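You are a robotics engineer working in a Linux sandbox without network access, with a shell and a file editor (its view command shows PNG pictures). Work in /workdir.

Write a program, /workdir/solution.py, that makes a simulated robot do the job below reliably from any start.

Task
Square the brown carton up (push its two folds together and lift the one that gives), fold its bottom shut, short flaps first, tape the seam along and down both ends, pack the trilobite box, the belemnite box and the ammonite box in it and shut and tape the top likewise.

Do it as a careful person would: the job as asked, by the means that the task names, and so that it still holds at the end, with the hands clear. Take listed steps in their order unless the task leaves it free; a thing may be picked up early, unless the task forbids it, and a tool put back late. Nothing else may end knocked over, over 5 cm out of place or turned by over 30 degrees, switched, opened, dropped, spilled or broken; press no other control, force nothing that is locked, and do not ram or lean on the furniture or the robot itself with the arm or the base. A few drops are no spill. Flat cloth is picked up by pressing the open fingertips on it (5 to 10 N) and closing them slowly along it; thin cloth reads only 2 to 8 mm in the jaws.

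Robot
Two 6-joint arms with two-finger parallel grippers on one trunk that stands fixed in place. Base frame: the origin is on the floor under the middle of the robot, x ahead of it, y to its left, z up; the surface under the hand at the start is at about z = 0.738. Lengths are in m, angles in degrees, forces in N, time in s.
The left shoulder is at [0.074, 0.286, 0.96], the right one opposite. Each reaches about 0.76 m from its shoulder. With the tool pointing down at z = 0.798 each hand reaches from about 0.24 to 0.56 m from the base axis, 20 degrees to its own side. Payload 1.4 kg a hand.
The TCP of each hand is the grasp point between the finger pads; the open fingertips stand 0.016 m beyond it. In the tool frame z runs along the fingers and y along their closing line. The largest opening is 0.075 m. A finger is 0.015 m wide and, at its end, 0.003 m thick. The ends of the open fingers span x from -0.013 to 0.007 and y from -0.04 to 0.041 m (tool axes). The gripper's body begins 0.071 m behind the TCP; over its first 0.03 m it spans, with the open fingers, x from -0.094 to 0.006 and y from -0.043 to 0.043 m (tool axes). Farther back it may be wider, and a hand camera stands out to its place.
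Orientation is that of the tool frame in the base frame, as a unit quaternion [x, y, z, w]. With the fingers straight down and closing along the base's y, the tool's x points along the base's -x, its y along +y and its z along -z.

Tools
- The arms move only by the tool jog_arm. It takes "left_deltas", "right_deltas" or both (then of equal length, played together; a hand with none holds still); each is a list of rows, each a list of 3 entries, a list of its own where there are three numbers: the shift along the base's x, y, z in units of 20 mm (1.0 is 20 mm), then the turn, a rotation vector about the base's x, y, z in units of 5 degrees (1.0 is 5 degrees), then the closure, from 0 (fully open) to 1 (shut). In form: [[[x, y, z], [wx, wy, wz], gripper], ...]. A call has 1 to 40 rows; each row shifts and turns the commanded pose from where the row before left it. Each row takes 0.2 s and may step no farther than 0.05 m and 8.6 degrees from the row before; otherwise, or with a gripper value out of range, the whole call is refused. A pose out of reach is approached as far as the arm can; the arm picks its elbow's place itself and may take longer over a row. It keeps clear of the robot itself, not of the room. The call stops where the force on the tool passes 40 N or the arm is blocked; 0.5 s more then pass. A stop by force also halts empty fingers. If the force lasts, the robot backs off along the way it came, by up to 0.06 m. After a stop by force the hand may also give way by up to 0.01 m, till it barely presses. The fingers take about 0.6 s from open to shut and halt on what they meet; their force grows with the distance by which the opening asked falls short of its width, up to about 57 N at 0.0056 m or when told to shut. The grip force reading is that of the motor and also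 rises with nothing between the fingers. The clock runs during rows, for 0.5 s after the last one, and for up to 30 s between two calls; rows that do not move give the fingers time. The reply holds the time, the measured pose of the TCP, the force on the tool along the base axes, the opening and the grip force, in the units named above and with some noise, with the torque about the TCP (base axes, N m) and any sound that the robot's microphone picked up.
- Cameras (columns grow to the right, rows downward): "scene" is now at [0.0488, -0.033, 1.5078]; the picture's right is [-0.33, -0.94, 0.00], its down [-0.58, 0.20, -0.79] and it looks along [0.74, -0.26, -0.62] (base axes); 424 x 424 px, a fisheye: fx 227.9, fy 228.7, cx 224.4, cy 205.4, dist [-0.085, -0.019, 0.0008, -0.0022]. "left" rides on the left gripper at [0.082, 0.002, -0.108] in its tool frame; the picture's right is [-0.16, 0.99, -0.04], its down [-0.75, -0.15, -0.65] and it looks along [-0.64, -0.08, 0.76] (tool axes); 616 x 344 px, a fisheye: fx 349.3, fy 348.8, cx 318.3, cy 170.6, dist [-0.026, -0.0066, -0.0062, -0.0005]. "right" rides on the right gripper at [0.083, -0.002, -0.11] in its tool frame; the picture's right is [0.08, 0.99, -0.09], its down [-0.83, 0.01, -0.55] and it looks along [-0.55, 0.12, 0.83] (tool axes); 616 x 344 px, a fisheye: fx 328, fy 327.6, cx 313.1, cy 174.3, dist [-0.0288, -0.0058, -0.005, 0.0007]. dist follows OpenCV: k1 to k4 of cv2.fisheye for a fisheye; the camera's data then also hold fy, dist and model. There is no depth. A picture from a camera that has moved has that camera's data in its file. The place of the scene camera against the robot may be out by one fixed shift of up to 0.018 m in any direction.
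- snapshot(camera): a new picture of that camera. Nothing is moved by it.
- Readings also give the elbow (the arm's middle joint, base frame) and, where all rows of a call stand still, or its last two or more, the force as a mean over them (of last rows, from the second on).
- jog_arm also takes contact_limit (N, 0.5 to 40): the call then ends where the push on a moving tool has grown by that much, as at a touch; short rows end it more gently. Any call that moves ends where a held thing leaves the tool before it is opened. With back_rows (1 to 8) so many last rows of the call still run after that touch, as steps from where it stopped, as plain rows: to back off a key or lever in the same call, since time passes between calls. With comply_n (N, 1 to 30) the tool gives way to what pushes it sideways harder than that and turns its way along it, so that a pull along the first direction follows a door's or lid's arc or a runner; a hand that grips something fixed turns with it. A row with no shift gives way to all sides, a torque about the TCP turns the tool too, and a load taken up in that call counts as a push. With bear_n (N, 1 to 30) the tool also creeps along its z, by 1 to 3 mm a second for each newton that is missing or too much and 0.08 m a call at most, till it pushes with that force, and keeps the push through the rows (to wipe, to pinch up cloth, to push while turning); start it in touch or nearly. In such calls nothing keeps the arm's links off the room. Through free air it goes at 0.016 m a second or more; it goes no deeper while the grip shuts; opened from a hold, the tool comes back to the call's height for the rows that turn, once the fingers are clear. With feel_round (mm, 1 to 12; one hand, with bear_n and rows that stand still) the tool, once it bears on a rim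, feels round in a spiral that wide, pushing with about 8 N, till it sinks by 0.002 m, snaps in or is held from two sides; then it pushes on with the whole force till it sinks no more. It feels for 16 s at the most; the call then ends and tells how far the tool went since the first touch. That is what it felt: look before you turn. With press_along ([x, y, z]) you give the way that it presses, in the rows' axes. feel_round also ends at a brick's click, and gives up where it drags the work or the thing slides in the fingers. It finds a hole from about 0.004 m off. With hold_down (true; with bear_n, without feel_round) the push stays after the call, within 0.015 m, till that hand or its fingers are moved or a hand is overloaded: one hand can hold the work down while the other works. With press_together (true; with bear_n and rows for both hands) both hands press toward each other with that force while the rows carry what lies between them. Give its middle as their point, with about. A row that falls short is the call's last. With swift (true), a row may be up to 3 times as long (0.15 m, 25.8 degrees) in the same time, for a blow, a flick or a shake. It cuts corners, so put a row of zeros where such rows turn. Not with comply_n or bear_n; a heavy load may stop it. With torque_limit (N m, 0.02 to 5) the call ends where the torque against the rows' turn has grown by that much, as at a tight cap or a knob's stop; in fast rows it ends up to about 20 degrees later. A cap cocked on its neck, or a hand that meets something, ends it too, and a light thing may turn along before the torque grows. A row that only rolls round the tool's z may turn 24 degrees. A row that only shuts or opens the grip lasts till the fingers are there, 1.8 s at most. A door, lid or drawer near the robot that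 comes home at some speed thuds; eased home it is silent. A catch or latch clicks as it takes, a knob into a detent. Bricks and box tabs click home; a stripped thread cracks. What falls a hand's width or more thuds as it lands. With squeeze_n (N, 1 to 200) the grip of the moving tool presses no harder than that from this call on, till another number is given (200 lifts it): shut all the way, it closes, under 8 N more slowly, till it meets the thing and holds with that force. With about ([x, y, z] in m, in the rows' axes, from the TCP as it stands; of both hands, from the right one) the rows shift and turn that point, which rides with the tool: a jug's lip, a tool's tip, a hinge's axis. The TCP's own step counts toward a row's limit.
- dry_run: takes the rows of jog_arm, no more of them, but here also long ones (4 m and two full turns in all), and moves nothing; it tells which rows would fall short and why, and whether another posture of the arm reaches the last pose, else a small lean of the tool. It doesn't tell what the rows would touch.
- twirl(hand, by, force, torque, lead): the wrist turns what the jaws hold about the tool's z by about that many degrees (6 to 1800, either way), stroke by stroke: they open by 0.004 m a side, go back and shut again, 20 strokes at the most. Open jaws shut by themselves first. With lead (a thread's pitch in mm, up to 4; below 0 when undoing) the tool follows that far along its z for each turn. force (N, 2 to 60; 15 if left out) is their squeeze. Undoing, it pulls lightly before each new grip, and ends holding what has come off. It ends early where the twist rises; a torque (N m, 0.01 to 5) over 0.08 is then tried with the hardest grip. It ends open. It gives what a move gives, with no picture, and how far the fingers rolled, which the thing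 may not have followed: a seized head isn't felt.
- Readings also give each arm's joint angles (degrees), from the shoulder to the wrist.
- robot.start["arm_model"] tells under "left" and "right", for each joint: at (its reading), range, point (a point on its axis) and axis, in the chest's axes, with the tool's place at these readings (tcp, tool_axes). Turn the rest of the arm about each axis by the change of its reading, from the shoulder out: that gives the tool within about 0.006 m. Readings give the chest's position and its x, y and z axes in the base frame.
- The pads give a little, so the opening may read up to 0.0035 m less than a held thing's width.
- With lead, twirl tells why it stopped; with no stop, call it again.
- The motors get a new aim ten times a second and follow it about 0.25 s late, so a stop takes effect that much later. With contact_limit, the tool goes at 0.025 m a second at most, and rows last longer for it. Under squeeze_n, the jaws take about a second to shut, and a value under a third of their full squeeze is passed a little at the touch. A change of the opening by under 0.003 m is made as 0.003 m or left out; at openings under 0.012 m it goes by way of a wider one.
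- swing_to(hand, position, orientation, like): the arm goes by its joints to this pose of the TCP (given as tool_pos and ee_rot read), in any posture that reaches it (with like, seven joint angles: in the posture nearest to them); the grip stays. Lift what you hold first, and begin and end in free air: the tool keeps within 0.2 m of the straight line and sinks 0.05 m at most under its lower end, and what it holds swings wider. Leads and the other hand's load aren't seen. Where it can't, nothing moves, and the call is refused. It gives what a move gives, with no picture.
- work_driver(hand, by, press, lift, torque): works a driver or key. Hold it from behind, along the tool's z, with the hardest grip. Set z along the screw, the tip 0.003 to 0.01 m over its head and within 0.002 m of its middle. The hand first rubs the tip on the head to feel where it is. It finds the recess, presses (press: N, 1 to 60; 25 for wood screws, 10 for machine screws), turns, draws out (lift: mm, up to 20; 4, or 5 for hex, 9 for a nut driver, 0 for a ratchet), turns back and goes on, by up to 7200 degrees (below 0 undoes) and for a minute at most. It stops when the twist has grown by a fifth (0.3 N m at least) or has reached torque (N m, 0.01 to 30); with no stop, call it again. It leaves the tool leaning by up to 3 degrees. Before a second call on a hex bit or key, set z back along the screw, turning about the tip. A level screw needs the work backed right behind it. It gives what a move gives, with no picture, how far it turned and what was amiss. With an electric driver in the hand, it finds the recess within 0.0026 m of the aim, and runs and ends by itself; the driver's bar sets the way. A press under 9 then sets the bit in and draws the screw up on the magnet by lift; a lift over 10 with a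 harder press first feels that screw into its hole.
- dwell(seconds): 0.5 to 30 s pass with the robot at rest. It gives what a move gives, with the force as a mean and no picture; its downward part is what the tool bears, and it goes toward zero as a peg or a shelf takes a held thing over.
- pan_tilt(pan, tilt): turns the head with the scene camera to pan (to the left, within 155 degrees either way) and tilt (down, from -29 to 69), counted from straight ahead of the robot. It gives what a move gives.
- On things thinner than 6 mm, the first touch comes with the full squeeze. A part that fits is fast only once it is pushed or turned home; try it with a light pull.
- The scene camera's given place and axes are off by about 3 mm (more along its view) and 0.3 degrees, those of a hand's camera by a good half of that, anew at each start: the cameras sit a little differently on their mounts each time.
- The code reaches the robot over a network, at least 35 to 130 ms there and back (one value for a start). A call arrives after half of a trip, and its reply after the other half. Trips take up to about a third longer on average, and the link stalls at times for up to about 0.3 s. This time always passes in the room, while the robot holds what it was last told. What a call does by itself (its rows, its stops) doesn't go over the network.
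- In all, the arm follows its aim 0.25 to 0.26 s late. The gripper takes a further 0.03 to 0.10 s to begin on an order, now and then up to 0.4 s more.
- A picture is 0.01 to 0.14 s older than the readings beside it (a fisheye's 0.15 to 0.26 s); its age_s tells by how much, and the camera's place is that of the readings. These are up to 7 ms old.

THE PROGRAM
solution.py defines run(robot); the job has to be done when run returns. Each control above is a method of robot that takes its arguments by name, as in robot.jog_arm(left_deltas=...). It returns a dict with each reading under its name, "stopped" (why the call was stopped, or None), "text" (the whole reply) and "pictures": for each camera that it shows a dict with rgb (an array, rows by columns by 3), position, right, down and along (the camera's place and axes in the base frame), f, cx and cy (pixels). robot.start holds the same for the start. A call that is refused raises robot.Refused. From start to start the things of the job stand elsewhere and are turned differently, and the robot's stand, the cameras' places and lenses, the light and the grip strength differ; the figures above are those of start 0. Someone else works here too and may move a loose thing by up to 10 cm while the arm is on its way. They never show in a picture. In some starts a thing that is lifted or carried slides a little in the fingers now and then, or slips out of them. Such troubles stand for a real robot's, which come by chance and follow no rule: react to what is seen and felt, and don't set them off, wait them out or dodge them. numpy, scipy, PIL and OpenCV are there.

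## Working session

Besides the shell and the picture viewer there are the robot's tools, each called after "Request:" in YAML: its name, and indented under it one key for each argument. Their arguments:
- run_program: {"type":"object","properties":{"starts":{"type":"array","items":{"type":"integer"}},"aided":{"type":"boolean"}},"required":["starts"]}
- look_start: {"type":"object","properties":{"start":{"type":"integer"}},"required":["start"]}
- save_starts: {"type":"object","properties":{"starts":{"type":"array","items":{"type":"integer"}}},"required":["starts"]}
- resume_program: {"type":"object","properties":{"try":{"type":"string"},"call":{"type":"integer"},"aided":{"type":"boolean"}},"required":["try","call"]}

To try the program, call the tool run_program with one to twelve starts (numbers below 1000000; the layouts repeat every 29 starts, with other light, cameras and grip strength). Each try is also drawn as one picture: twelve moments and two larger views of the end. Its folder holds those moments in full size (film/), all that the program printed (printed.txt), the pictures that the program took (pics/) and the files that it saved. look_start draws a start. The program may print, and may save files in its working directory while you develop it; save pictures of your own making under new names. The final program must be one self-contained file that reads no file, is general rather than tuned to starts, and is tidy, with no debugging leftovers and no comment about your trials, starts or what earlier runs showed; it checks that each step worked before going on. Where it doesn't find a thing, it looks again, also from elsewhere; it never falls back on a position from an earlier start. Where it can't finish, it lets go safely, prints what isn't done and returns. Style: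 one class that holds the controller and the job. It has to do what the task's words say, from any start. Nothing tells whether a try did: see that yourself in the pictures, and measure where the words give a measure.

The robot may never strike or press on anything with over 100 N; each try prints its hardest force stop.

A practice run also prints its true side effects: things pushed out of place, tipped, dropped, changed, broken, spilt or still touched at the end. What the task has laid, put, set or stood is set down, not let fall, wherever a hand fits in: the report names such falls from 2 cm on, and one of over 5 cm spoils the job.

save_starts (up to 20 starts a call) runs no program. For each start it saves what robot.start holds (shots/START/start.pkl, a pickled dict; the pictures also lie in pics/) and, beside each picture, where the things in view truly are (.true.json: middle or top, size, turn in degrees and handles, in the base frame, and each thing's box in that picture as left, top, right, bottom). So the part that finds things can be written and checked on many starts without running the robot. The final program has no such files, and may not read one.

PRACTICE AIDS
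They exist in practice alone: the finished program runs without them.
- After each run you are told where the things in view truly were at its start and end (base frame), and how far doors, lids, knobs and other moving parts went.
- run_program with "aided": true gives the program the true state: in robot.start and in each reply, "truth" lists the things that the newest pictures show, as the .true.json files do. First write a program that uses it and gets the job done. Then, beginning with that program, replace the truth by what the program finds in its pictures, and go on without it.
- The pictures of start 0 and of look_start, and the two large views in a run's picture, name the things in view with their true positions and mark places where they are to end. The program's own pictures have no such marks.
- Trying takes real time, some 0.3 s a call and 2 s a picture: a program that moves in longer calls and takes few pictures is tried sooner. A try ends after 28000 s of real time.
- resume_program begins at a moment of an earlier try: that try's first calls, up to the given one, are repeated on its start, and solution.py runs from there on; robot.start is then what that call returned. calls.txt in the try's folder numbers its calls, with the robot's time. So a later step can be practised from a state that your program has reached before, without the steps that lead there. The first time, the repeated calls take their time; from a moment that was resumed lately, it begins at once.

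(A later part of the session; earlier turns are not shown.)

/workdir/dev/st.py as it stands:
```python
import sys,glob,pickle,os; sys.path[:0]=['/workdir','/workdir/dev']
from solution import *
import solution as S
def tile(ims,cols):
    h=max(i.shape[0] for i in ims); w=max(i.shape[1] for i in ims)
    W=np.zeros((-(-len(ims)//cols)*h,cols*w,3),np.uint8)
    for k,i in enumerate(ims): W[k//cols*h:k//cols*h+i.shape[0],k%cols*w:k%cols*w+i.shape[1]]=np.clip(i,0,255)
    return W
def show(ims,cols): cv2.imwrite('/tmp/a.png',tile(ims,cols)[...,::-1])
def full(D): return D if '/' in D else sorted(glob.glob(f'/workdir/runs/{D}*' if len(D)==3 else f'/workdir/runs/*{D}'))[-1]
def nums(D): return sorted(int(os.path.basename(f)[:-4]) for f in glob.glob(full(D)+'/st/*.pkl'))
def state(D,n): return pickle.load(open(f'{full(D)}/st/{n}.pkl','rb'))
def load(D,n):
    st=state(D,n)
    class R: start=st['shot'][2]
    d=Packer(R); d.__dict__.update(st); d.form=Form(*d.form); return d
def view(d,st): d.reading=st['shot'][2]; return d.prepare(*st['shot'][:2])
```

```bash
cd /workdir && dev/sum 106
```

```text
106_start2900 L0 t1002 [47 76 88 136 177 248 257 269 315 359 402 451 490 550 DONE] err [1. 0.] flanks=11 picks=6
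106_start2905 L5 t940 [48 73 90 138 179 239 256 268 296 326 354 402 441 504 DONE] err [4. 1.] flanks=11 stands=7 picks=3
    74:seen mv0 q0.97 err[-79,5]nan; 77:seen mv8 q0.97 err[-65,43]nan; 80:seen mv2 q0.97 err[-64,42]nan; 183:seen mv32 q0.93 err[11,-2]-0; tape17/0.11; 449:hug<shove STOP  row 17 (left hand): the arm was blocked (arm near the other arm)
106_start2906 L6 t1103 [48 73 85 133 209 314 328 340 365 392 419 467 515 576 DONE] err [6. 2.] flanks=11 strips=5 6lay_stripF=1 picks=3
    75:seen mv11 q0.56 err[16,3]-0; 141:jaws<pick_up STOP  row 5 (right hand): the held thing left the tool; the commanded ; tape17/0.14; 519:seen mv12 q0.51 err[11,6]4
106_start2907 L7 t938 [48 78 90 138 178 239 248 249 280 310 353 401 442 504 DONE] err [1. 1.] flanks=11 stands=1 picks=4
    182:seen mv76 q0.95 err[3,2]0; 187:seen mv35 q0.93 err[6,3]-4
106_start2909 L9 t973 [47 76 88 136 176 235 244 256 302 347 391 439 476 535 DONE] err [5. 1.] flanks=9 picks=6
    180:seen mv38 q0.92 err[11,-2]-0; 485:seen mv30 q0.88 err[6,1]0
106_start2916 L16 t991 [48 73 90 143 182 243 252 264 291 336 366 416 457 519 DONE] err [1. 0.] flanks=11 stands=7 picks=4 stand_ur:car-18
    77:seen mv11 q0.98 err[-7,13]1; 88:seen mv33 q0.90 err[4,-1]-1; 191:seen mv47 q0.92 err[9,-1]-3; 393:bend_long<shut_far reach; 398:shut_far<fold_flaps reach
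106_start2919 L19 t1019 [48 73 90 138 177 238 247 264 289 329 372 420 460 519 DONE] err [0. 2.] flanks=11 stands=12 picks=5
    181:seen mv40 q0.97 err[3,-1]0; 464:seen mv7 q0.49 err[0,4]1; 471:hug<shove reach
106_start2921 L21 t1006 [47 72 84 132 170 233 242 254 296 339 380 428 468 528 DONE] err [-1. -1.] flanks=10 picks=6
    174:seen mv32 q0.96 err[5,-2]-0; 179:seen mv70 q0.97 err[3,-2]-2; 184:seen mv48 q0.96 err[2,-1]0
```

```bash
cd /workdir && ls && wc -l src/* && cat dev/final.sh && cat dev/sum
```

```text
dev
pics
runs
shots
solution.py
src
start0
   149 src/a_head.py
   150 src/b_shapes.py
   200 src/c_sight.py
    52 src/d_ways.py
   266 src/m_motion.py
   293 src/n_look.py
   318 src/o_carton.py
   467 src/p_tape.py
   205 src/q_pack.py
  2100 total
#!/bin/bash
# the self-contained program, without the dev hooks
cd /workdir; cat src/*.py | python3 -c "
import sys,re
s=sys.stdin.read()
s=re.sub(r'    def (peek|note)\(.*\n        pass\n\n','',s)
s=re.sub(r' +self\.(peek|note)\(.*\n','',s)
open('solution.py','w').write(s)"; python3 -c "import solution"; grep -c "peek\|note(" solution.py; wc -l solution.py
#!/usr/bin/env python3
"""sum [n | run numbers] : a few lines for each of the last n runs"""
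import sys,glob,re,collections,numpy as np
R=sorted(glob.glob('/workdir/runs/*_start*')); a=sys.argv[1:] or ['1']
R=R[-int(a[0]):] if len(a[0])<3 else [r for r in R if r.split('/')[-1][:3] in a]
for D in R:
    try: L=open(D+'/log.txt').read().splitlines()
    except OSError: print(D[14:],open(D+'/printed.txt').read()[-300:]); continue
    step='';out=[];E=[];marks=[];n=0;near={};c=collections.Counter();t=0
    for l in L:
        m=re.match(r'(\d+) t(\d+) (\S+)',l)
        if m: n,t,w=int(m[1]),m[2],m[3]
        if l.startswith('=='): step=l.split()[1]; marks.append(l.split()[-1])
        m=re.search(r'seen.*moved (\d+).*q(\S+) ?(err\[(-?\d+),(-?\d+)\](\S+))?',l)
        if m:
            if m[3] and (m[6]!='nan' or int(step)>2): E.append((int(m[4]),int(m[5])))
            if float(m[2])<.6 or int(m[1])>25 and step!='7' or step!='7' and m[3] and (m[6]!='nan' or int(step)>2) and np.hypot(*E[-1])>13: out.append(f'{n}:seen mv{m[1]} q{m[2]} {m[3] or ""}')
        if 'STOP' in l: out.append(f'{n}:{w} '+l[l.index('STOP'):][:70])
        if 'out of reach' in l and w!='jaws<let_go': out.append(f'{n}:{w} reach')
        if 'thud' in l: out.append(f'{n}:thud')
        if l.startswith('TROUBLE'): out.append(l[-260:])
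        if l.startswith('!') and l.split()[2:3]==['False']: c[step+l.split()[1]+'F']+=1
        if l.startswith('! lay_strip'): c['strips']+=1
        if l.startswith('! plan_box'): c['picks']+=1
        if l.startswith('! plan_stand'): c['stands']+=1
        if l.startswith('! plan_short'): c['shorts']+=1
        if l.startswith('! plan_long'): c['longs']+=1
        if 'travel<flank' in l: c['flanks']+=1
        if l.startswith('  note [') and 'is_taped' in w:
            v=eval(l[7:]); out+=['tape%d/%.2f'%(len(v),sorted(v+[9,9])[1])]*(len(v)<14 or sorted(v)[1]<.33)
        for k,v in re.findall(r"'(\w:[^']*)': (-\d+)",l):
            if int(v)<-8 and 'pick_up' not in w and not('put_down' in w and 'board' in k): near[w.split('<')[-1][:7]+k[:5]]=v
    norm=dict(**{'7is_openF':1},strips=4,stands=2,shorts=4,longs=4)
    print(D[14:],f'L{int(D.split("start")[1])%29} t{t}','['+' '.join(marks[2:])+']','err',np.median(E,0) if E else '',*[f'{k}={v}' for k,v in c.items() if norm.get(k)!=v],*[k+v for k,v in near.items()])
    if out: print('    '+'; '.join(out if len(out)<14 else out[:11]+['...']+out[-2:]))
```

```bash
cd /workdir && dev/sum 106 && cat src/p_tape.py
```

```text
106_start2900 L0 t1002 [47 76 88 136 177 248 257 269 315 359 402 451 490 550 DONE] err [1. 0.] flanks=11 picks=6
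106_start2905 L5 t940 [48 73 90 138 179 239 256 268 296 326 354 402 441 504 DONE] err [4. 1.] flanks=11 stands=7 picks=3
    74:seen mv0 q0.97 err[-79,5]nan; 77:seen mv8 q0.97 err[-65,43]nan; 80:seen mv2 q0.97 err[-64,42]nan; 183:seen mv32 q0.93 err[11,-2]-0; tape17/0.11; 449:hug<shove STOP  row 17 (left hand): the arm was blocked (arm near the other arm)
106_start2906 L6 t1103 [48 73 85 133 209 314 328 340 365 392 419 467 515 576 DONE] err [6. 2.] flanks=11 strips=5 6lay_stripF=1 picks=3
    75:seen mv11 q0.56 err[16,3]-0; 141:jaws<pick_up STOP  row 5 (right hand): the held thing left the tool; the commanded ; tape17/0.14; 519:seen mv12 q0.51 err[11,6]4
106_start2907 L7 t938 [48 78 90 138 178 239 248 249 280 310 353 401 442 504 DONE] err [1. 1.] flanks=11 stands=1 picks=4
    182:seen mv76 q0.95 err[3,2]0; 187:seen mv35 q0.93 err[6,3]-4
106_start2909 L9 t973 [47 76 88 136 176 235 244 256 302 347 391 439 476 535 DONE] err [5. 1.] flanks=9 picks=6
    180:seen mv38 q0.92 err[11,-2]-0; 485:seen mv30 q0.88 err[6,1]0
106_start2916 L16 t991 [48 73 90 143 182 243 252 264 291 336 366 416 457 519 DONE] err [1. 0.] flanks=11 stands=7 picks=4 stand_ur:car-18
    77:seen mv11 q0.98 err[-7,13]1; 88:seen mv33 q0.90 err[4,-1]-1; 191:seen mv47 q0.92 err[9,-1]-3; 393:bend_long<shut_far reach; 398:shut_far<fold_flaps reach
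106_start2919 L19 t1019 [48 73 90 138 177 238 247 264 289 329 372 420 460 519 DONE] err [0. 2.] flanks=11 stands=12 picks=5
    181:seen mv40 q0.97 err[3,-1]0; 464:seen mv7 q0.49 err[0,4]1; 471:hug<shove reach
106_start2921 L21 t1006 [47 72 84 132 170 233 242 254 296 339 380 428 468 528 DONE] err [-1. -1.] flanks=10 picks=6
    174:seen mv32 q0.96 err[5,-2]-0; 179:seen mv70 q0.97 err[3,-2]-2; 184:seen mv48 q0.96 err[2,-1]0

    # ------------------------------------------------------------------ flaps

    def on_flap(self, face, angle, radius=FLAP, out=CARD):
        return at(self.carton, flap_point(self.form.rim, self.form.skew, face, angle, radius, out))

    def outward(self, face):
        return frame(self.carton)[1] @ wall(face, self.form.skew)[1]

    def set_flaps(self, **angles):
        self.set_carton(self.carton, flaps=tuple(angles.get(face, angle) for face, angle in zip(FACES, self.form.flaps)))

    def plan_short(self, face):
        """The right hand's axes with which its fingers' backs lie on a short flap, so flat that they don't wedge the carton away."""
        sways = grid(range(-30, 31, 5), range(-40, 41, 5))
        axes = rot("z", heading(-self.outward(face)) + sways[:, 0]) @ rot("y", -17) @ rot("x", sways[:, 1]) @ rot("y", -129)
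        ease = np.min([self.ease("right", p, axes, CORNER, carton=self.obstacles["carton"][2:4])
                       for p in (self.on_short(face, 0) + 0.03 * Z, self.on_short(face, 106, 0.052))], 0)
        return least(axes, np.abs(sways).sum(1) / 100 - ease)

    def on_short(self, face, angle, radius=FLAP):
        return self.on_flap(face, angle, radius) + 0.008 * (face == "left") * self.outward("near")

    def press_short(self, face):
        """Press on a short flap's edge, bend it in past level and hold it there."""
        for _ in range(5):
            self.shove(self.spot, 0.03 if face == "left" else 0.05)
            self.rest("left", out=10)
            axes, first, self.closure["right"] = self.plan_short(face), self.form.flaps[face == "right"], 1.0
            self.travel({"right": (self.on_short(face, first) + 0.033 * Z, axes)}, BACK)
            if self.track() > 0.015:
                continue
            normal = self.outward(face)
            self.move("right", (self.on_short(face, first) + 0.003 * normal + 0.008 * Z, axes), point=BACK, step=0.012)
            self.move("right", *[(self.on_short(face, angle), axes, -10 * Z - 2 * normal) for angle in (8, 15, 22) if angle > first],
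                      *[(self.on_short(face, angle), axes, -4.5 / np.sin(np.radians(angle)) * Z) for angle in range(30, 73, 7)], point=BACK)
            self.set_flaps(**{face: 65})
            self.track()
            radius = np.clip(np.linalg.norm((self.aimed("right", CORNER)[0] - self.on_flap(face, 0, 0)) @ np.c_[normal, Z]), 0.044, 0.056)
            self.move("right", *[(self.on_short(face, angle, radius), axes, -5.5 * Z) for angle in range(80, 109, 7)], point=CORNER)
            if self.miss("right", CORNER)[2] > 0.004:
                self.nudge("right", TCP, -9 * Z, CORNER)
            self.set_flaps(**{"right": 90, face: 90})
            if self.track() < 0.025 and self.miss("right", CORNER)[2] < 0.01:
                return
            self.release_short(face, 35)
        raise Trouble(f"the {face} flap doesn't fold")

    def release_short(self, face, rest):
        """Let a short flap spring back to about this angle."""
        axes = self.aim["right"][1]
        self.move("right", *[(self.on_short(face, angle, 0.05), axes) for angle in (95, 80, 65, 50)],
                  (self.on_short(face, 50, 0.05) + 0.07 * Z, axes), point=CORNER)
        self.set_flaps(**{"right": 60, face: rest})
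        self.track()

    def long_pose(self, face, angle, lean, depth=0.016):
        """The fingertips' place and the axes of a hand that holds a long flap by its left edge."""
        along, up = frame(self.carton)[1][:, 1], unit(self.on_flap(face, angle) - self.on_flap(face, angle, 0))
        return (self.on_flap(face, angle, 0.06, CARD / 2) + (LONG / 2 - 0.004 - depth) * along,
                np.c_[-up, np.cross(along, up), -along] @ rot("y", lean))

    def plan_long(self, face):
        leans, far = np.arange(-20, 31, 3), face == "far"
        ease = np.min([self.ease("left", *self.long_pose(face, angle, leans, depth), carton=self.obstacles["carton"][2:2 + far],
                                 other=far and angle < 50 and self.aim["right"])
                       for angle, depth in ((0, -0.03), (0, 0.016), (38, -0.03), (38, 0.016), (55, 0.016), (70, 0.016))], 0)
        return least(leans, np.abs(leans - 15) / 150 - np.minimum(ease, 0.5 + ease / 4))

    def bend_long(self, face, lean, force, *angles):
        self.move("left", *[(*self.long_pose(face, angle, lean), -force * Z) for angle in angles], turn=4)
        self.set_flaps(**{face: angles[-1]})

    def crease_long(self, face):
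        """Take a long flap by its left edge and bend it in half way; return the hand's lean."""
        for first in self.form.flaps[2 + (face == "far")] * np.array([1, 1, 0.5, 1, 0]):
            lean, self.closure["left"] = self.plan_long(face), 0.45
            self.travel({"left": self.long_pose(face, first, lean, -0.03)})
            if self.track() > 0.015:
                continue
            self.move("left", self.long_pose(face, first, lean, -0.01), self.long_pose(face, first, lean), step=0.012)
            self.jaws("left", 0, squeeze_n=40)
            self.bend_long(face, lean, 8, *np.linspace(first, 42, 4))
            if self.width("left") > 0.0015:
                return lean
            self.jaws("left", 0.04)
            self.move("left", self.long_pose(face, 30, lean, -0.03))
            self.set_flaps(**{face: first})
        raise Trouble(f"the {face} flap doesn't fold")

    def shut_far(self):
        """Bend the far flap over the short ones with the left hand, and let the right hand take it over."""
        for _ in range(3):
            lean = self.crease_long("far")
            self.nudge("right", 0.095 * Z + 0.03 * self.outward("right"), point=CORNER, step=0.018)
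            press = at(self.carton, 0.026, -0.06, self.form.rim + CARD)
            axes = self.stance("right", [press, press + 0.08 * Z], frame(self.carton)[1] @ squeeze_axes(1, 0, -20, 28, 20),
                               carton=placed(self.carton, standing_carton(self.form.rim, [90, 90, 50, 90], 0)[2:3]))[0]
            self.travel({"right": (press + 0.08 * Z, axes)})
            self.bend_long("far", lean, 5, 54, 66, 80, 74)
            self.move("right", (press + 0.025 * Z, axes), (press + 0.012 * Z, axes, -5 * Z), step=0.012)
            self.bend_long("far", lean, 0, 74)
            self.jaws("left", 0.013)
            self.move("left", self.long_pose("far", 76, lean, -0.03), step=0.012)
            self.move("right", (press, axes, -9 * Z))
            self.set_flaps(far=90)
            if self.track() < 0.02 and abs(self.miss("right")[2]) < 0.009:
                return
            self.nudge("right", 0.02 * Z)
            self.set_flaps(far=35)
        raise Trouble("the far flap can't be held shut")

    def hold_flaps(self):
        """Press both long flaps shut with the open fingers of the left hand."""
        def seam(x, z):
            return at(self.carton, x, 0.055, self.form.rim + z)

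        near, far = self.form.flaps[2:]
        aside, above = -0.02 * (near < 90 <= far), 0.02 + FLAP * np.cos(np.radians(near))
        for force in (18, 18, 15, 15, 12):
            axes = self.stance("left", [seam(0, 0.004), seam(aside, above)], frame(self.carton)[1] @ squeeze_axes(-1, 10, 0, 52, -90),
                               carton=[], opening=OPENING)[0]
            self.closure["left"] = 0.4 * (far == 90)
            self.travel({"left": (seam(aside, above + 0.015), axes)})
            if self.track() > 0.015:
                continue
            self.move("left", (seam(aside, 0.55 * above), axes),
                      (seam(aside / 4, 0.3 * above), axes, 70 * aside * self.outward("near") - 3 * Z), step=0.01)
            self.closure["left"] = 0.4
            pressed = self.move("left", (seam(0, 0.004), axes, -8 * Z), (seam(0, 0.004), axes, -force * Z), step=0.008)
            if pressed and abs(self.miss("left")[2] + 0.006) < 0.012:
                return self.set_flaps(near=90, far=90)
            self.move("left", (seam(0, above), axes))
        raise Trouble("the long flaps can't be held shut")

    def fold_flaps(self):
        """Fold the upper flaps in, the short ones first, hand over hand. In the end the left hand holds them shut."""
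        if self.form.flaps[3] > 0:
            self.set_flaps(far=45)
        else:
            self.press_short("right")
            self.release_short("right", 60)
            self.press_short("left")
            self.shut_far()
        lean = self.crease_long("near")
        self.bend_long("near", lean, 6, 54, 66, 80)
        self.bend_long("near", lean, 0.5, 60, 38)
        self.jaws("left", 0.02)
        self.move("left", self.long_pose("near", 38, lean, -0.03), step=0.015)
        self.set_carton(self.carton, skew=0.0)
        self.hold_flaps()
        if self.aim["right"][2].any():
            self.nudge("right", TCP)
            self.nudge("right", 0.06 * Z + 0.02 * self.outward("right"))

    # ------------------------------------------------------------------ the tape gun

    def pick_up(self, hand, name, widths, weight, centre, balls, squeeze):
        """Shut the fingers on a thing and take its weight; False if their opening doesn't fit it."""
        opening, (p, axes) = self.width(hand), self.aimed(hand)
        if self.miss(hand)[2] < 0.015:
            self.settle(hand, tries=2)
            self.jaws(hand, 0, squeeze_n=squeeze)
        if not widths[0] < self.width(hand) < widths[1]:
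            self.jaws(hand, opening)
            self.nudge(hand, 0.08 * Z)
            return False
        self.load[hand], self.cargo[hand] = (weight, (centre - p) @ axes), np.c_[(balls[:, :3] - p) @ axes, balls[:, 3]]
        self.taken[hand] = name, self.width(hand), (p, axes)
        del self.obstacles[name]
        return True

    def let_go(self, hand, opening):
        self.load[hand], self.cargo[hand] = (0.0, TCP), ()
        del self.taken[hand]
        self.nudge(hand, TCP)
        self.jaws(hand, opening)

    def put_down(self, hand, p, axes, point=TCP):
        self.travel({hand: (p + 0.04 * Z, axes)}, point)
        self.move(hand, (p, axes), point=point, step=0.008)
        self.let_go(hand, 0.066)
        self.nudge(hand, 0.09 * Z)

    def gun_pose(self, place, grip, above=0.0):
        """The pose for a grip; where the side plate is on top, the handle is taken farther back."""
        turn, spot = rot("z", place[..., 3]), grip[..., :3] * [1, self.face, 1] - 0.018 * X * (self.face < 0) * (grip[..., :1] < 0)
        return (place[..., :3] + (turn @ spot[..., None])[..., 0] + (GUN_HEIGHT + above) * Z,
                turn @ rot("x", grip[..., 4]) @ rot("y", grip[..., 3]) @ DOWN @ rot("z", np.sign(self.face) * grip[..., 5]))

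    def gun_ease(self, places, grips):
        return np.min([self.ease("right", *self.gun_pose(places, grips, above), TCP, ("table", "clutter"), opening=0.05, gun=[])
                       for above in (0, 0.08)], 0)

    def gun_crowding(self, places):
        """How much the gun at these places is too near other things or off the felt."""
        things = self.room(places, GUN_BALLS[:, :3] + 0.02 * Z, "gun")[0]
        head, handle = (self.room(places, outline)[1] for outline in (np.vstack([ring(ROLL, 0.055), GUN_BALLS[-4:, :3]]), GUN_BALLS[:4, :3]))
        return lack(things, 0.04) + lack(head, 0.02) + lack(handle, -0.03)

    def find_gun(self, faces=(1, -1)):
        """Look for the gun from the head, with the right arm out of the way."""
        for out in (80, 105, 10, 45):
            self.rest("right", out=out)
            view = self.look()
            self.track(view)
            place, score, face = self.spot_stray_gun(view, faces)
            self.note("gun", place, score, face)
            if score > 0.55:
                return self.set_gun(place, face)
        raise Trouble("the tape gun isn't to be seen")

    def check_gun(self, grip):
        """Look at the gun, from the open right hand if that can be done; False if it lies otherwise than it was thought to."""
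        before, face, self.closure["right"] = self.gun, self.face, 0.1
        if face == 1:
            p, axes = self.gun_pose(before, grip, 0.1)
            self.travel({"right": (np.r_[(at(before, -0.03 * X) - axes @ (CAMERA + 0.22 * GAZE))[:2], p[2]], axes)}, TCP)
            place, score = self.spot_hub(self.look("right"))
            self.note("hub", place, score)
            self.set_gun(place if score > 0.55 else before, 1)
        if face != 1 or score <= 0.55:
            self.find_gun()
        return self.face == face and apart(self.gun - before) < 0.03

    def take_gun(self, grip):
        """Look at the gun and pick it up; False if that didn't work."""
        if not self.check_gun(grip):
            return False
        self.travel({"right": self.gun_pose(self.gun, grip, 0.07)}, TCP)
        self.move("right", self.gun_pose(self.gun, grip), point=TCP, step=0.018)
        middle = self.gun + [0, 0, GUN_HEIGHT, 0]
        if not self.pick_up("right", "gun", (0.015, 0.028), GUN_WEIGHT, at(middle, 0.03 * X),
                            np.c_[at(middle, GUN_BALLS[:, :3] * [1, self.face, 1]), GUN_BALLS[:, 3]], 200):
            self.topple_gun()
            return False
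        self.gun_home = self.gun if self.gun_home is None else self.gun_home
        self.nudge("right", 0.04 * Z, step=0.012)
        return True

    def put_gun(self, place, grip):
        self.put_down("right", *self.gun_pose(place, grip))
        self.set_gun(place, self.face)

    def plan_carry(self, target):
        """The grip and the place with which the gun gets nearest to a target in one go, and their ease."""
        shares = grid(np.linspace(1, 0.2, 5), np.linspace(1, 0, 5))
        places = self.gun + shares[:, [0, 0, 0, 1]] * np.r_[(target - self.gun)[:3], wrap(target[3] - self.gun[3])]
        ease = np.minimum(self.gun_ease(self.gun, CARRYING), self.gun_ease(places[:, None], CARRYING))
        cost = 8 * lack(ease, 0.1) + (4 * self.gun_crowding(places) * (shares.min(1) < 1) - shares.mean(1))[:, None]
        where, which = np.unravel_index(cost.argmin(), cost.shape)
        return CARRYING[which], places[where], ease[where, which]

    def plan_drag(self):
        """The same for dragging it in front of the right arm, past the other things."""
        grips = DRAGGING[self.face]
        grips = grips[np.argsort(lack(self.gun_ease(self.gun, grips), 0.4) + np.abs(grips[:, 3:5]) @ [0.001, 0.005])[:8]]
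        places = self.gun + np.linspace(0, 1, 7)[:, None, None] * np.c_[ring(TCP, 0.22, 24), np.zeros(24)]
        ease = np.minimum.accumulate(self.gun_ease(places[:, :, None], grips))
        crowding = np.cumsum([self.gun_crowding(row) for row in places], 0)
        far = np.linalg.norm(places[..., :2] - HANDY, axis=-1)
        cost = 2 * lack(ease, 0.4) + np.abs(grips[:, 4]) / 300 + (0.4 * crowding + far)[..., None]
        cost[0] = np.inf
        *where, which = np.unravel_index(cost.argmin(), cost.shape)
        return grips[which], places[tuple(where)], ease[tuple(where)][which]

    def move_gun(self, target):
        """Bring the lying gun nearer to a place; True if it is then seen to lie there."""
        grip, place, ease = self.plan_carry(target)
        if ease > -0.1:
            if self.take_gun(grip):
                self.put_gun(place, grip)
                return apart(place - target) < 0.025 and self.check_gun(grip)
        elif not self.drag_gun():
            raise Trouble("the tape gun is out of reach")
        return False

    def drag_gun(self):
        """Take hold of the gun where the hand can reach it, and drag it nearer; False if it can't be reached."""
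        grip, place, ease = self.plan_drag()
        if ease < -0.2:
            return False
        self.closure["right"] = 0.0
        self.travel({"right": self.gun_pose(self.gun, grip, 0.07)}, TCP)
        self.move("right", self.gun_pose(self.gun, grip), point=TCP, step=0.015)
        self.jaws("right", 0.012, squeeze_n=15)
        self.move("right", self.gun_pose(place, grip), point=TCP, step=0.015)
        self.jaws("right", OPENING)
        self.nudge("right", 0.08 * Z)
        self.set_gun(place, self.face)
        self.find_gun({1, -1, self.face})
        return True

    def topple_gun(self):
        """Draw the fingertips briskly across the roll at a height at which they meet only a gun that stands on its rim."""
        middle, across = at(self.gun, RESTS[self.face][0] @ ROLL * [1, 1, 0] + 0.088 * Z), frame(self.gun)[1][:, 1]
        sides = self.gun + np.outer([0.11, -0.11], np.r_[across, 0])
        things, felt = self.room(sides, border(0.11, 0.04, 0.02), "gun")
        across = least([across, -across], np.linalg.norm(sides[:, :2] - HANDY, axis=1) + 5 * lack(things, 0.04) + 2 * lack(felt, 0) - [0.04, 0])
        way = middle + np.outer([-0.095, -0.04, 0.05], across) + np.outer([0, 0, 0.028], Z)
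        stances = STANCES[np.abs(STANCES[..., 1] @ across) > 0.6]
        ease = self.ease("right", way[::2, None], stances, touch=(), gun=[], other=self.aim["left"]).min(0)
        if ease.max() > -0.3:
            axes = least(stances, lack(ease, 0.5) - stances[..., 2] @ (across / 3 - Z) + np.abs(stances[..., 0] @ across) / 4)
            self.closure["right"] = 1.0
            self.travel({"right": (way[0] + 0.08 * Z, axes)})
            self.move("right", (way[0], axes))
            self.move("right", *[(p, axes) for p in (*way[1:], way[2] + 0.05 * Z)], step=0.048)
        before = self.gun
        self.find_gun(RESTS)
        if self.face > 1 and apart(self.gun - before) < 0.02:
            self.find_gun()

    def hoist(self, place, roll):
        turn = rot("z", place[..., 3])
        return [(place[..., :3] + turn @ [along, HANDLE[1] * self.face, GUN_HEIGHT + above], turn @ rot("y", lean) @ DOWN @ rot("z", roll))
                for along, above, lean in HOIST]

    def turning_place(self):
        places = self.places(0.02, range(0, 91, 10), self.parking, 0.1)
        things, felt = self.room(places, np.vstack([border(0.15, 0.06, 0.02), [0.02 * Z]]), "gun")
        ease = np.min([self.ease("right", *pose, TCP, gun=[]) for roll in (0, 180) for pose in self.hoist(places, roll)], 0)
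        return least(places, 8 * lack(things, 0.03) + 5 * lack(felt, 0.01) + lack(ease, 0.6))

    def turn_gun_over(self):
        """Raise the handle in a light grip till it is in line with the fingers, roll it by half a turn and lower it again."""
        up, down = self.hoist(self.gun, 0), self.hoist(self.gun, 180)[::-1]
        self.move("right", up[1], up[0], point=TCP, step=0.018)
        if self.pick_up("right", "gun", (0.015, 0.03), GUN_WEIGHT / 2, up[0][0], np.zeros((0, 4)), 12):
            self.move("right", *up[1:], point=TCP, step=0.015)
            self.jaws("right", 0, squeeze_n=200)
            p, axes = up[-1][0] + 0.04 * Z, up[-1][1]
            way = max((-90, 90), key=lambda roll: self.margin("right", p, axes @ rot("z", roll)))
            self.move("right", *[(p, axes @ rot("z", roll)) for roll in (0, way, 180)], down[0], point=TCP, step=0.015)
            self.jaws("right", 0, squeeze_n=12)
            self.move("right", *down[1:], point=TCP, step=0.015)
            self.let_go("right", 0.066)
            self.nudge("right", 0.09 * Z)
            self.set_gun(np.r_[at(self.gun, 2 * self.face * HANDLE[1] * Y), self.gun[3]], -self.face)
        self.find_gun()

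    def make_room(self):
        """Choose the carton's spot and lay the gun out of its way, turned so that the hand can take it for taping."""
        self.spot = self.choose_spot()
        places, flat_spot = self.places(0.02, range(10, 81, 10), self.gun, 0.25), self.flat_place("gun")
        busy = [box for place in (self.carton, flat_spot) for box in placed(place, FLAT + [(-0.22 * Y, np.eye(3), np.array([0.08, 0.05, 0.1]))])]
        busy += placed(self.spot, [(-0.08 * Y, np.eye(3), np.array([0.13, 0.16, 0.1]))])
        clear = np.min([box_distance(at_all(places, GUN_BALLS[:, :3]), box) - GUN_BALLS[:, 3] for box in busy], (0, 2))
        ease = np.minimum(self.gun_ease(places, TAPING), self.gun_ease(places, CARRYING[0]))
        self.parking = least(places, np.linalg.norm((places - self.gun) * [1, 1, 0, 0.001], axis=1) + lack(ease, 0.5) + 3 * lack(ease, 0.2)
                             + 8 * self.gun_crowding(places) + 4 * lack(clear, 0.02))
        self.carry_gun(self.parking)

    def carry_gun(self, place):
        """Bring the gun to a place, lying on its proper face, also after a fall."""
        for _ in range(20):
            with suppress(Slip):
                if "gun" not in self.obstacles:
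                    self.find_gun(RESTS)
                elif self.face > 1:
                    if np.linalg.norm(self.gun[:2] - HANDY) > 0.1:
                        self.drag_gun()
                    self.topple_gun()
                elif self.face < 0:
                    if self.move_gun(self.turning_place()):
                        self.turn_gun_over()
                elif self.move_gun(place):
                    return
        raise Trouble("the tape gun can't be brought to its place")

    def roller_pose(self, x, y, z, pitch=90, push=TCP):
        """The roller's place by the carton's rim, the right hand's axes and its push."""
        return (at(self.carton, x, y, self.form.rim + z), rot("z", self.carton[3] - 90) @ rot("y", pitch) @ rot("x", 90) @ TAPING_AXES,
                frame(self.carton)[1] @ push)

    def roll(self, *stops, step=0.008):
        """Lead the gun's roller through these stops; True if tape is heard coming off the roll."""
        self.move("right", *[self.roller_pose(*stop) for stop in stops], point=NOSE, step=step, turn=3)
        return "rip" in str(self.reading.get("heard"))

    def roller_place(self):
        """Where the roller is in the carton's frame. The carton may have given way to it."""
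        self.track()
        return (self.pose("right", NOSE)[0] - at(self.carton, 0, 0, self.form.rim)) @ frame(self.carton)[1]

    def tape_wall(self):
        """Roll tape up the right end; return how far aside the roller has to be aimed, and where the top begins."""
        for aside in (0, -0.014, 0.014, -0.028):
            self.roll((aside, -0.13, -0.052), step=0.015)
            self.settle("right", point=NOSE, within=0.003)
            ripped = self.roll(*[(aside, -0.116, -0.052, 90, 6.5 * Y)] * 2, step=0.006)
            x = aside + np.clip(0.7 * self.miss("right", NOSE) @ self.outward("near"), -0.008, 0.008)
            self.track()
            if self.roll((x, -0.116, -0.028, 90, 6.5 * Y), step=0.006) or ripped:
                edge = np.clip(self.roller_place()[1] + 0.019, -0.105, -0.085)
                self.roll((x, -0.116, -0.004, 90, 6.5 * Y), step=0.004)
                return aside, edge
        return None

    def tape_top(self, aside, edge):
        """Roll tape from the right end to past the middle of the seam, and pull the gun back so that it cuts."""
        self.roll((aside, -0.118, 0.005), (aside, -0.118, 0.03), step=0.012)
        for edge in edge + np.array([0, 0.012, 0.024]):
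            self.track()
            self.roll((aside, edge, 0.03, 85), step=0.012)
            self.settle("right", point=NOSE, within=0.003)
            self.roll((aside, edge, 0.016, 85, -7 * Z), step=0.005)
            miss = self.miss("right", NOSE) @ frame(self.carton)[1]
            if miss[2] > -0.018:
                break
            self.roll((aside, -0.125, 0.03, 85))
        x = aside - np.clip(0.7 * miss[0], -0.008, 0.008)
        ripped = self.roll((x, edge + 0.01, 0.016, 85, Y - 7 * Z), (x, 0.012, 0.016, 85, Y - 7 * Z), step=0.01)
        self.roll((x, 0.012, 0.016, 85), (x, 0.012, 0.03, 85), (x, -0.04, 0.13, 85), step=0.02)
        return ripped

    def lay_strip(self):
        """While the left hand holds the flaps down, tape up the right end and along the seam; True if both were heard."""
        self.travel({"right": self.roller_pose(0, -0.17, 0)[:2]}, NOSE)
        self.track()
        found = self.tape_wall()
        ripped = bool(found) and self.tape_top(*found)
        if not found:
            self.roll((0, -0.17, 0), step=0.015)
        self.peek("right")
        self.put_gun(self.parking, TAPING)
        return ripped

    def is_taped(self):
        """Whether the right hand's camera sees tape on the right end and along the right half of the seam."""
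        rim, self.closure["right"] = self.form.rim, 0.0
        self.travel({"right": (at(self.carton, 0.012, -0.18, rim + 0.08), squeeze_axes(1, self.carton[3], -10, 17, 90))})
        line = np.vstack([grid([0], [-LONG / 2 - CARD], rim - np.arange(0.003, 0.036, 0.008)), grid([0], np.arange(-0.1, -0.01, 0.008), [rim + CARD])])
        view = self.look("right")
        stripes = [self.stripe(view, line + aside * X) for aside in (0, -0.008, 0.008)]
        self.note(max(stripes, key=lambda stripe: (stripe > TAPED).sum()))
        return any((stripe < TAPED).sum() < 2 and len(stripe) > 0.7 * len(line) for stripe in stripes)

    def release_flaps(self):
        self.nudge("left", TCP)
        self.nudge("left", 0.07 * Z)

    def tape_end(self, rest):
        """Lay a strip until it is seen to lie there, and let go of the flaps. Without that strip they rest at this angle."""
        ripped = 0
        for _ in range(8):
            if not self.aim["left"][2].any():
                self.set_flaps(near=rest, far=rest)
                self.shove(self.spot)
                self.rest("right")
                self.hold_flaps()
            held = self.carton
            with suppress(Slip):
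                if "gun" in self.obstacles and self.face == 1 and apart(self.gun - self.parking) < 0.06 and self.take_gun(TAPING):
                    ripped += self.lay_strip()
                    if ripped == 3 or self.is_taped():
                        return self.release_flaps()
                    continue
            self.carry_gun(self.parking)
            if apart(self.carton - held) > 0.02 or np.linalg.norm(self.miss("left")) > 0.02:
                self.release_flaps()
        raise Trouble("the tape doesn't stick")

    def tape_first_end(self):
        """Tape one end and half of the seam. The other end then counts as the right one, so that it is turned there."""
        self.tape_end(50)
        self.set_carton(self.carton - [0, 0, 0, 180])
```

```bash
cd /workdir && for r in 2905 2906; do grep -n -B1 -A2 "^  note \[" runs/106_start$r/log.txt | grep -A2 is_taped | cut -c1-260; echo; done; cat dev/pic.py
```

```text
"""pic.py RUN n n .. : saved pictures"""
from st import *
I=[]
for a in sys.argv[1:]:
    if '_' in a: D=glob.glob(f'/workdir/runs/{a}*')[0]; continue
    f=glob.glob(f'{D}/v{[n for n in nums(D) if n>=int(a)][0]:03d}_*.png')[0]; im=cv2.imread(f)[...,::-1]; print(f[-14:],end=' ')
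    I.append(cv2.resize(im[60:360,50:410],None,fx=1.3,fy=1.3,interpolation=cv2.INTER_CUBIC) if 'scene' in f else cv2.resize(im,None,fx=.76,fy=.76))
show(I,min(len(I),3))
```

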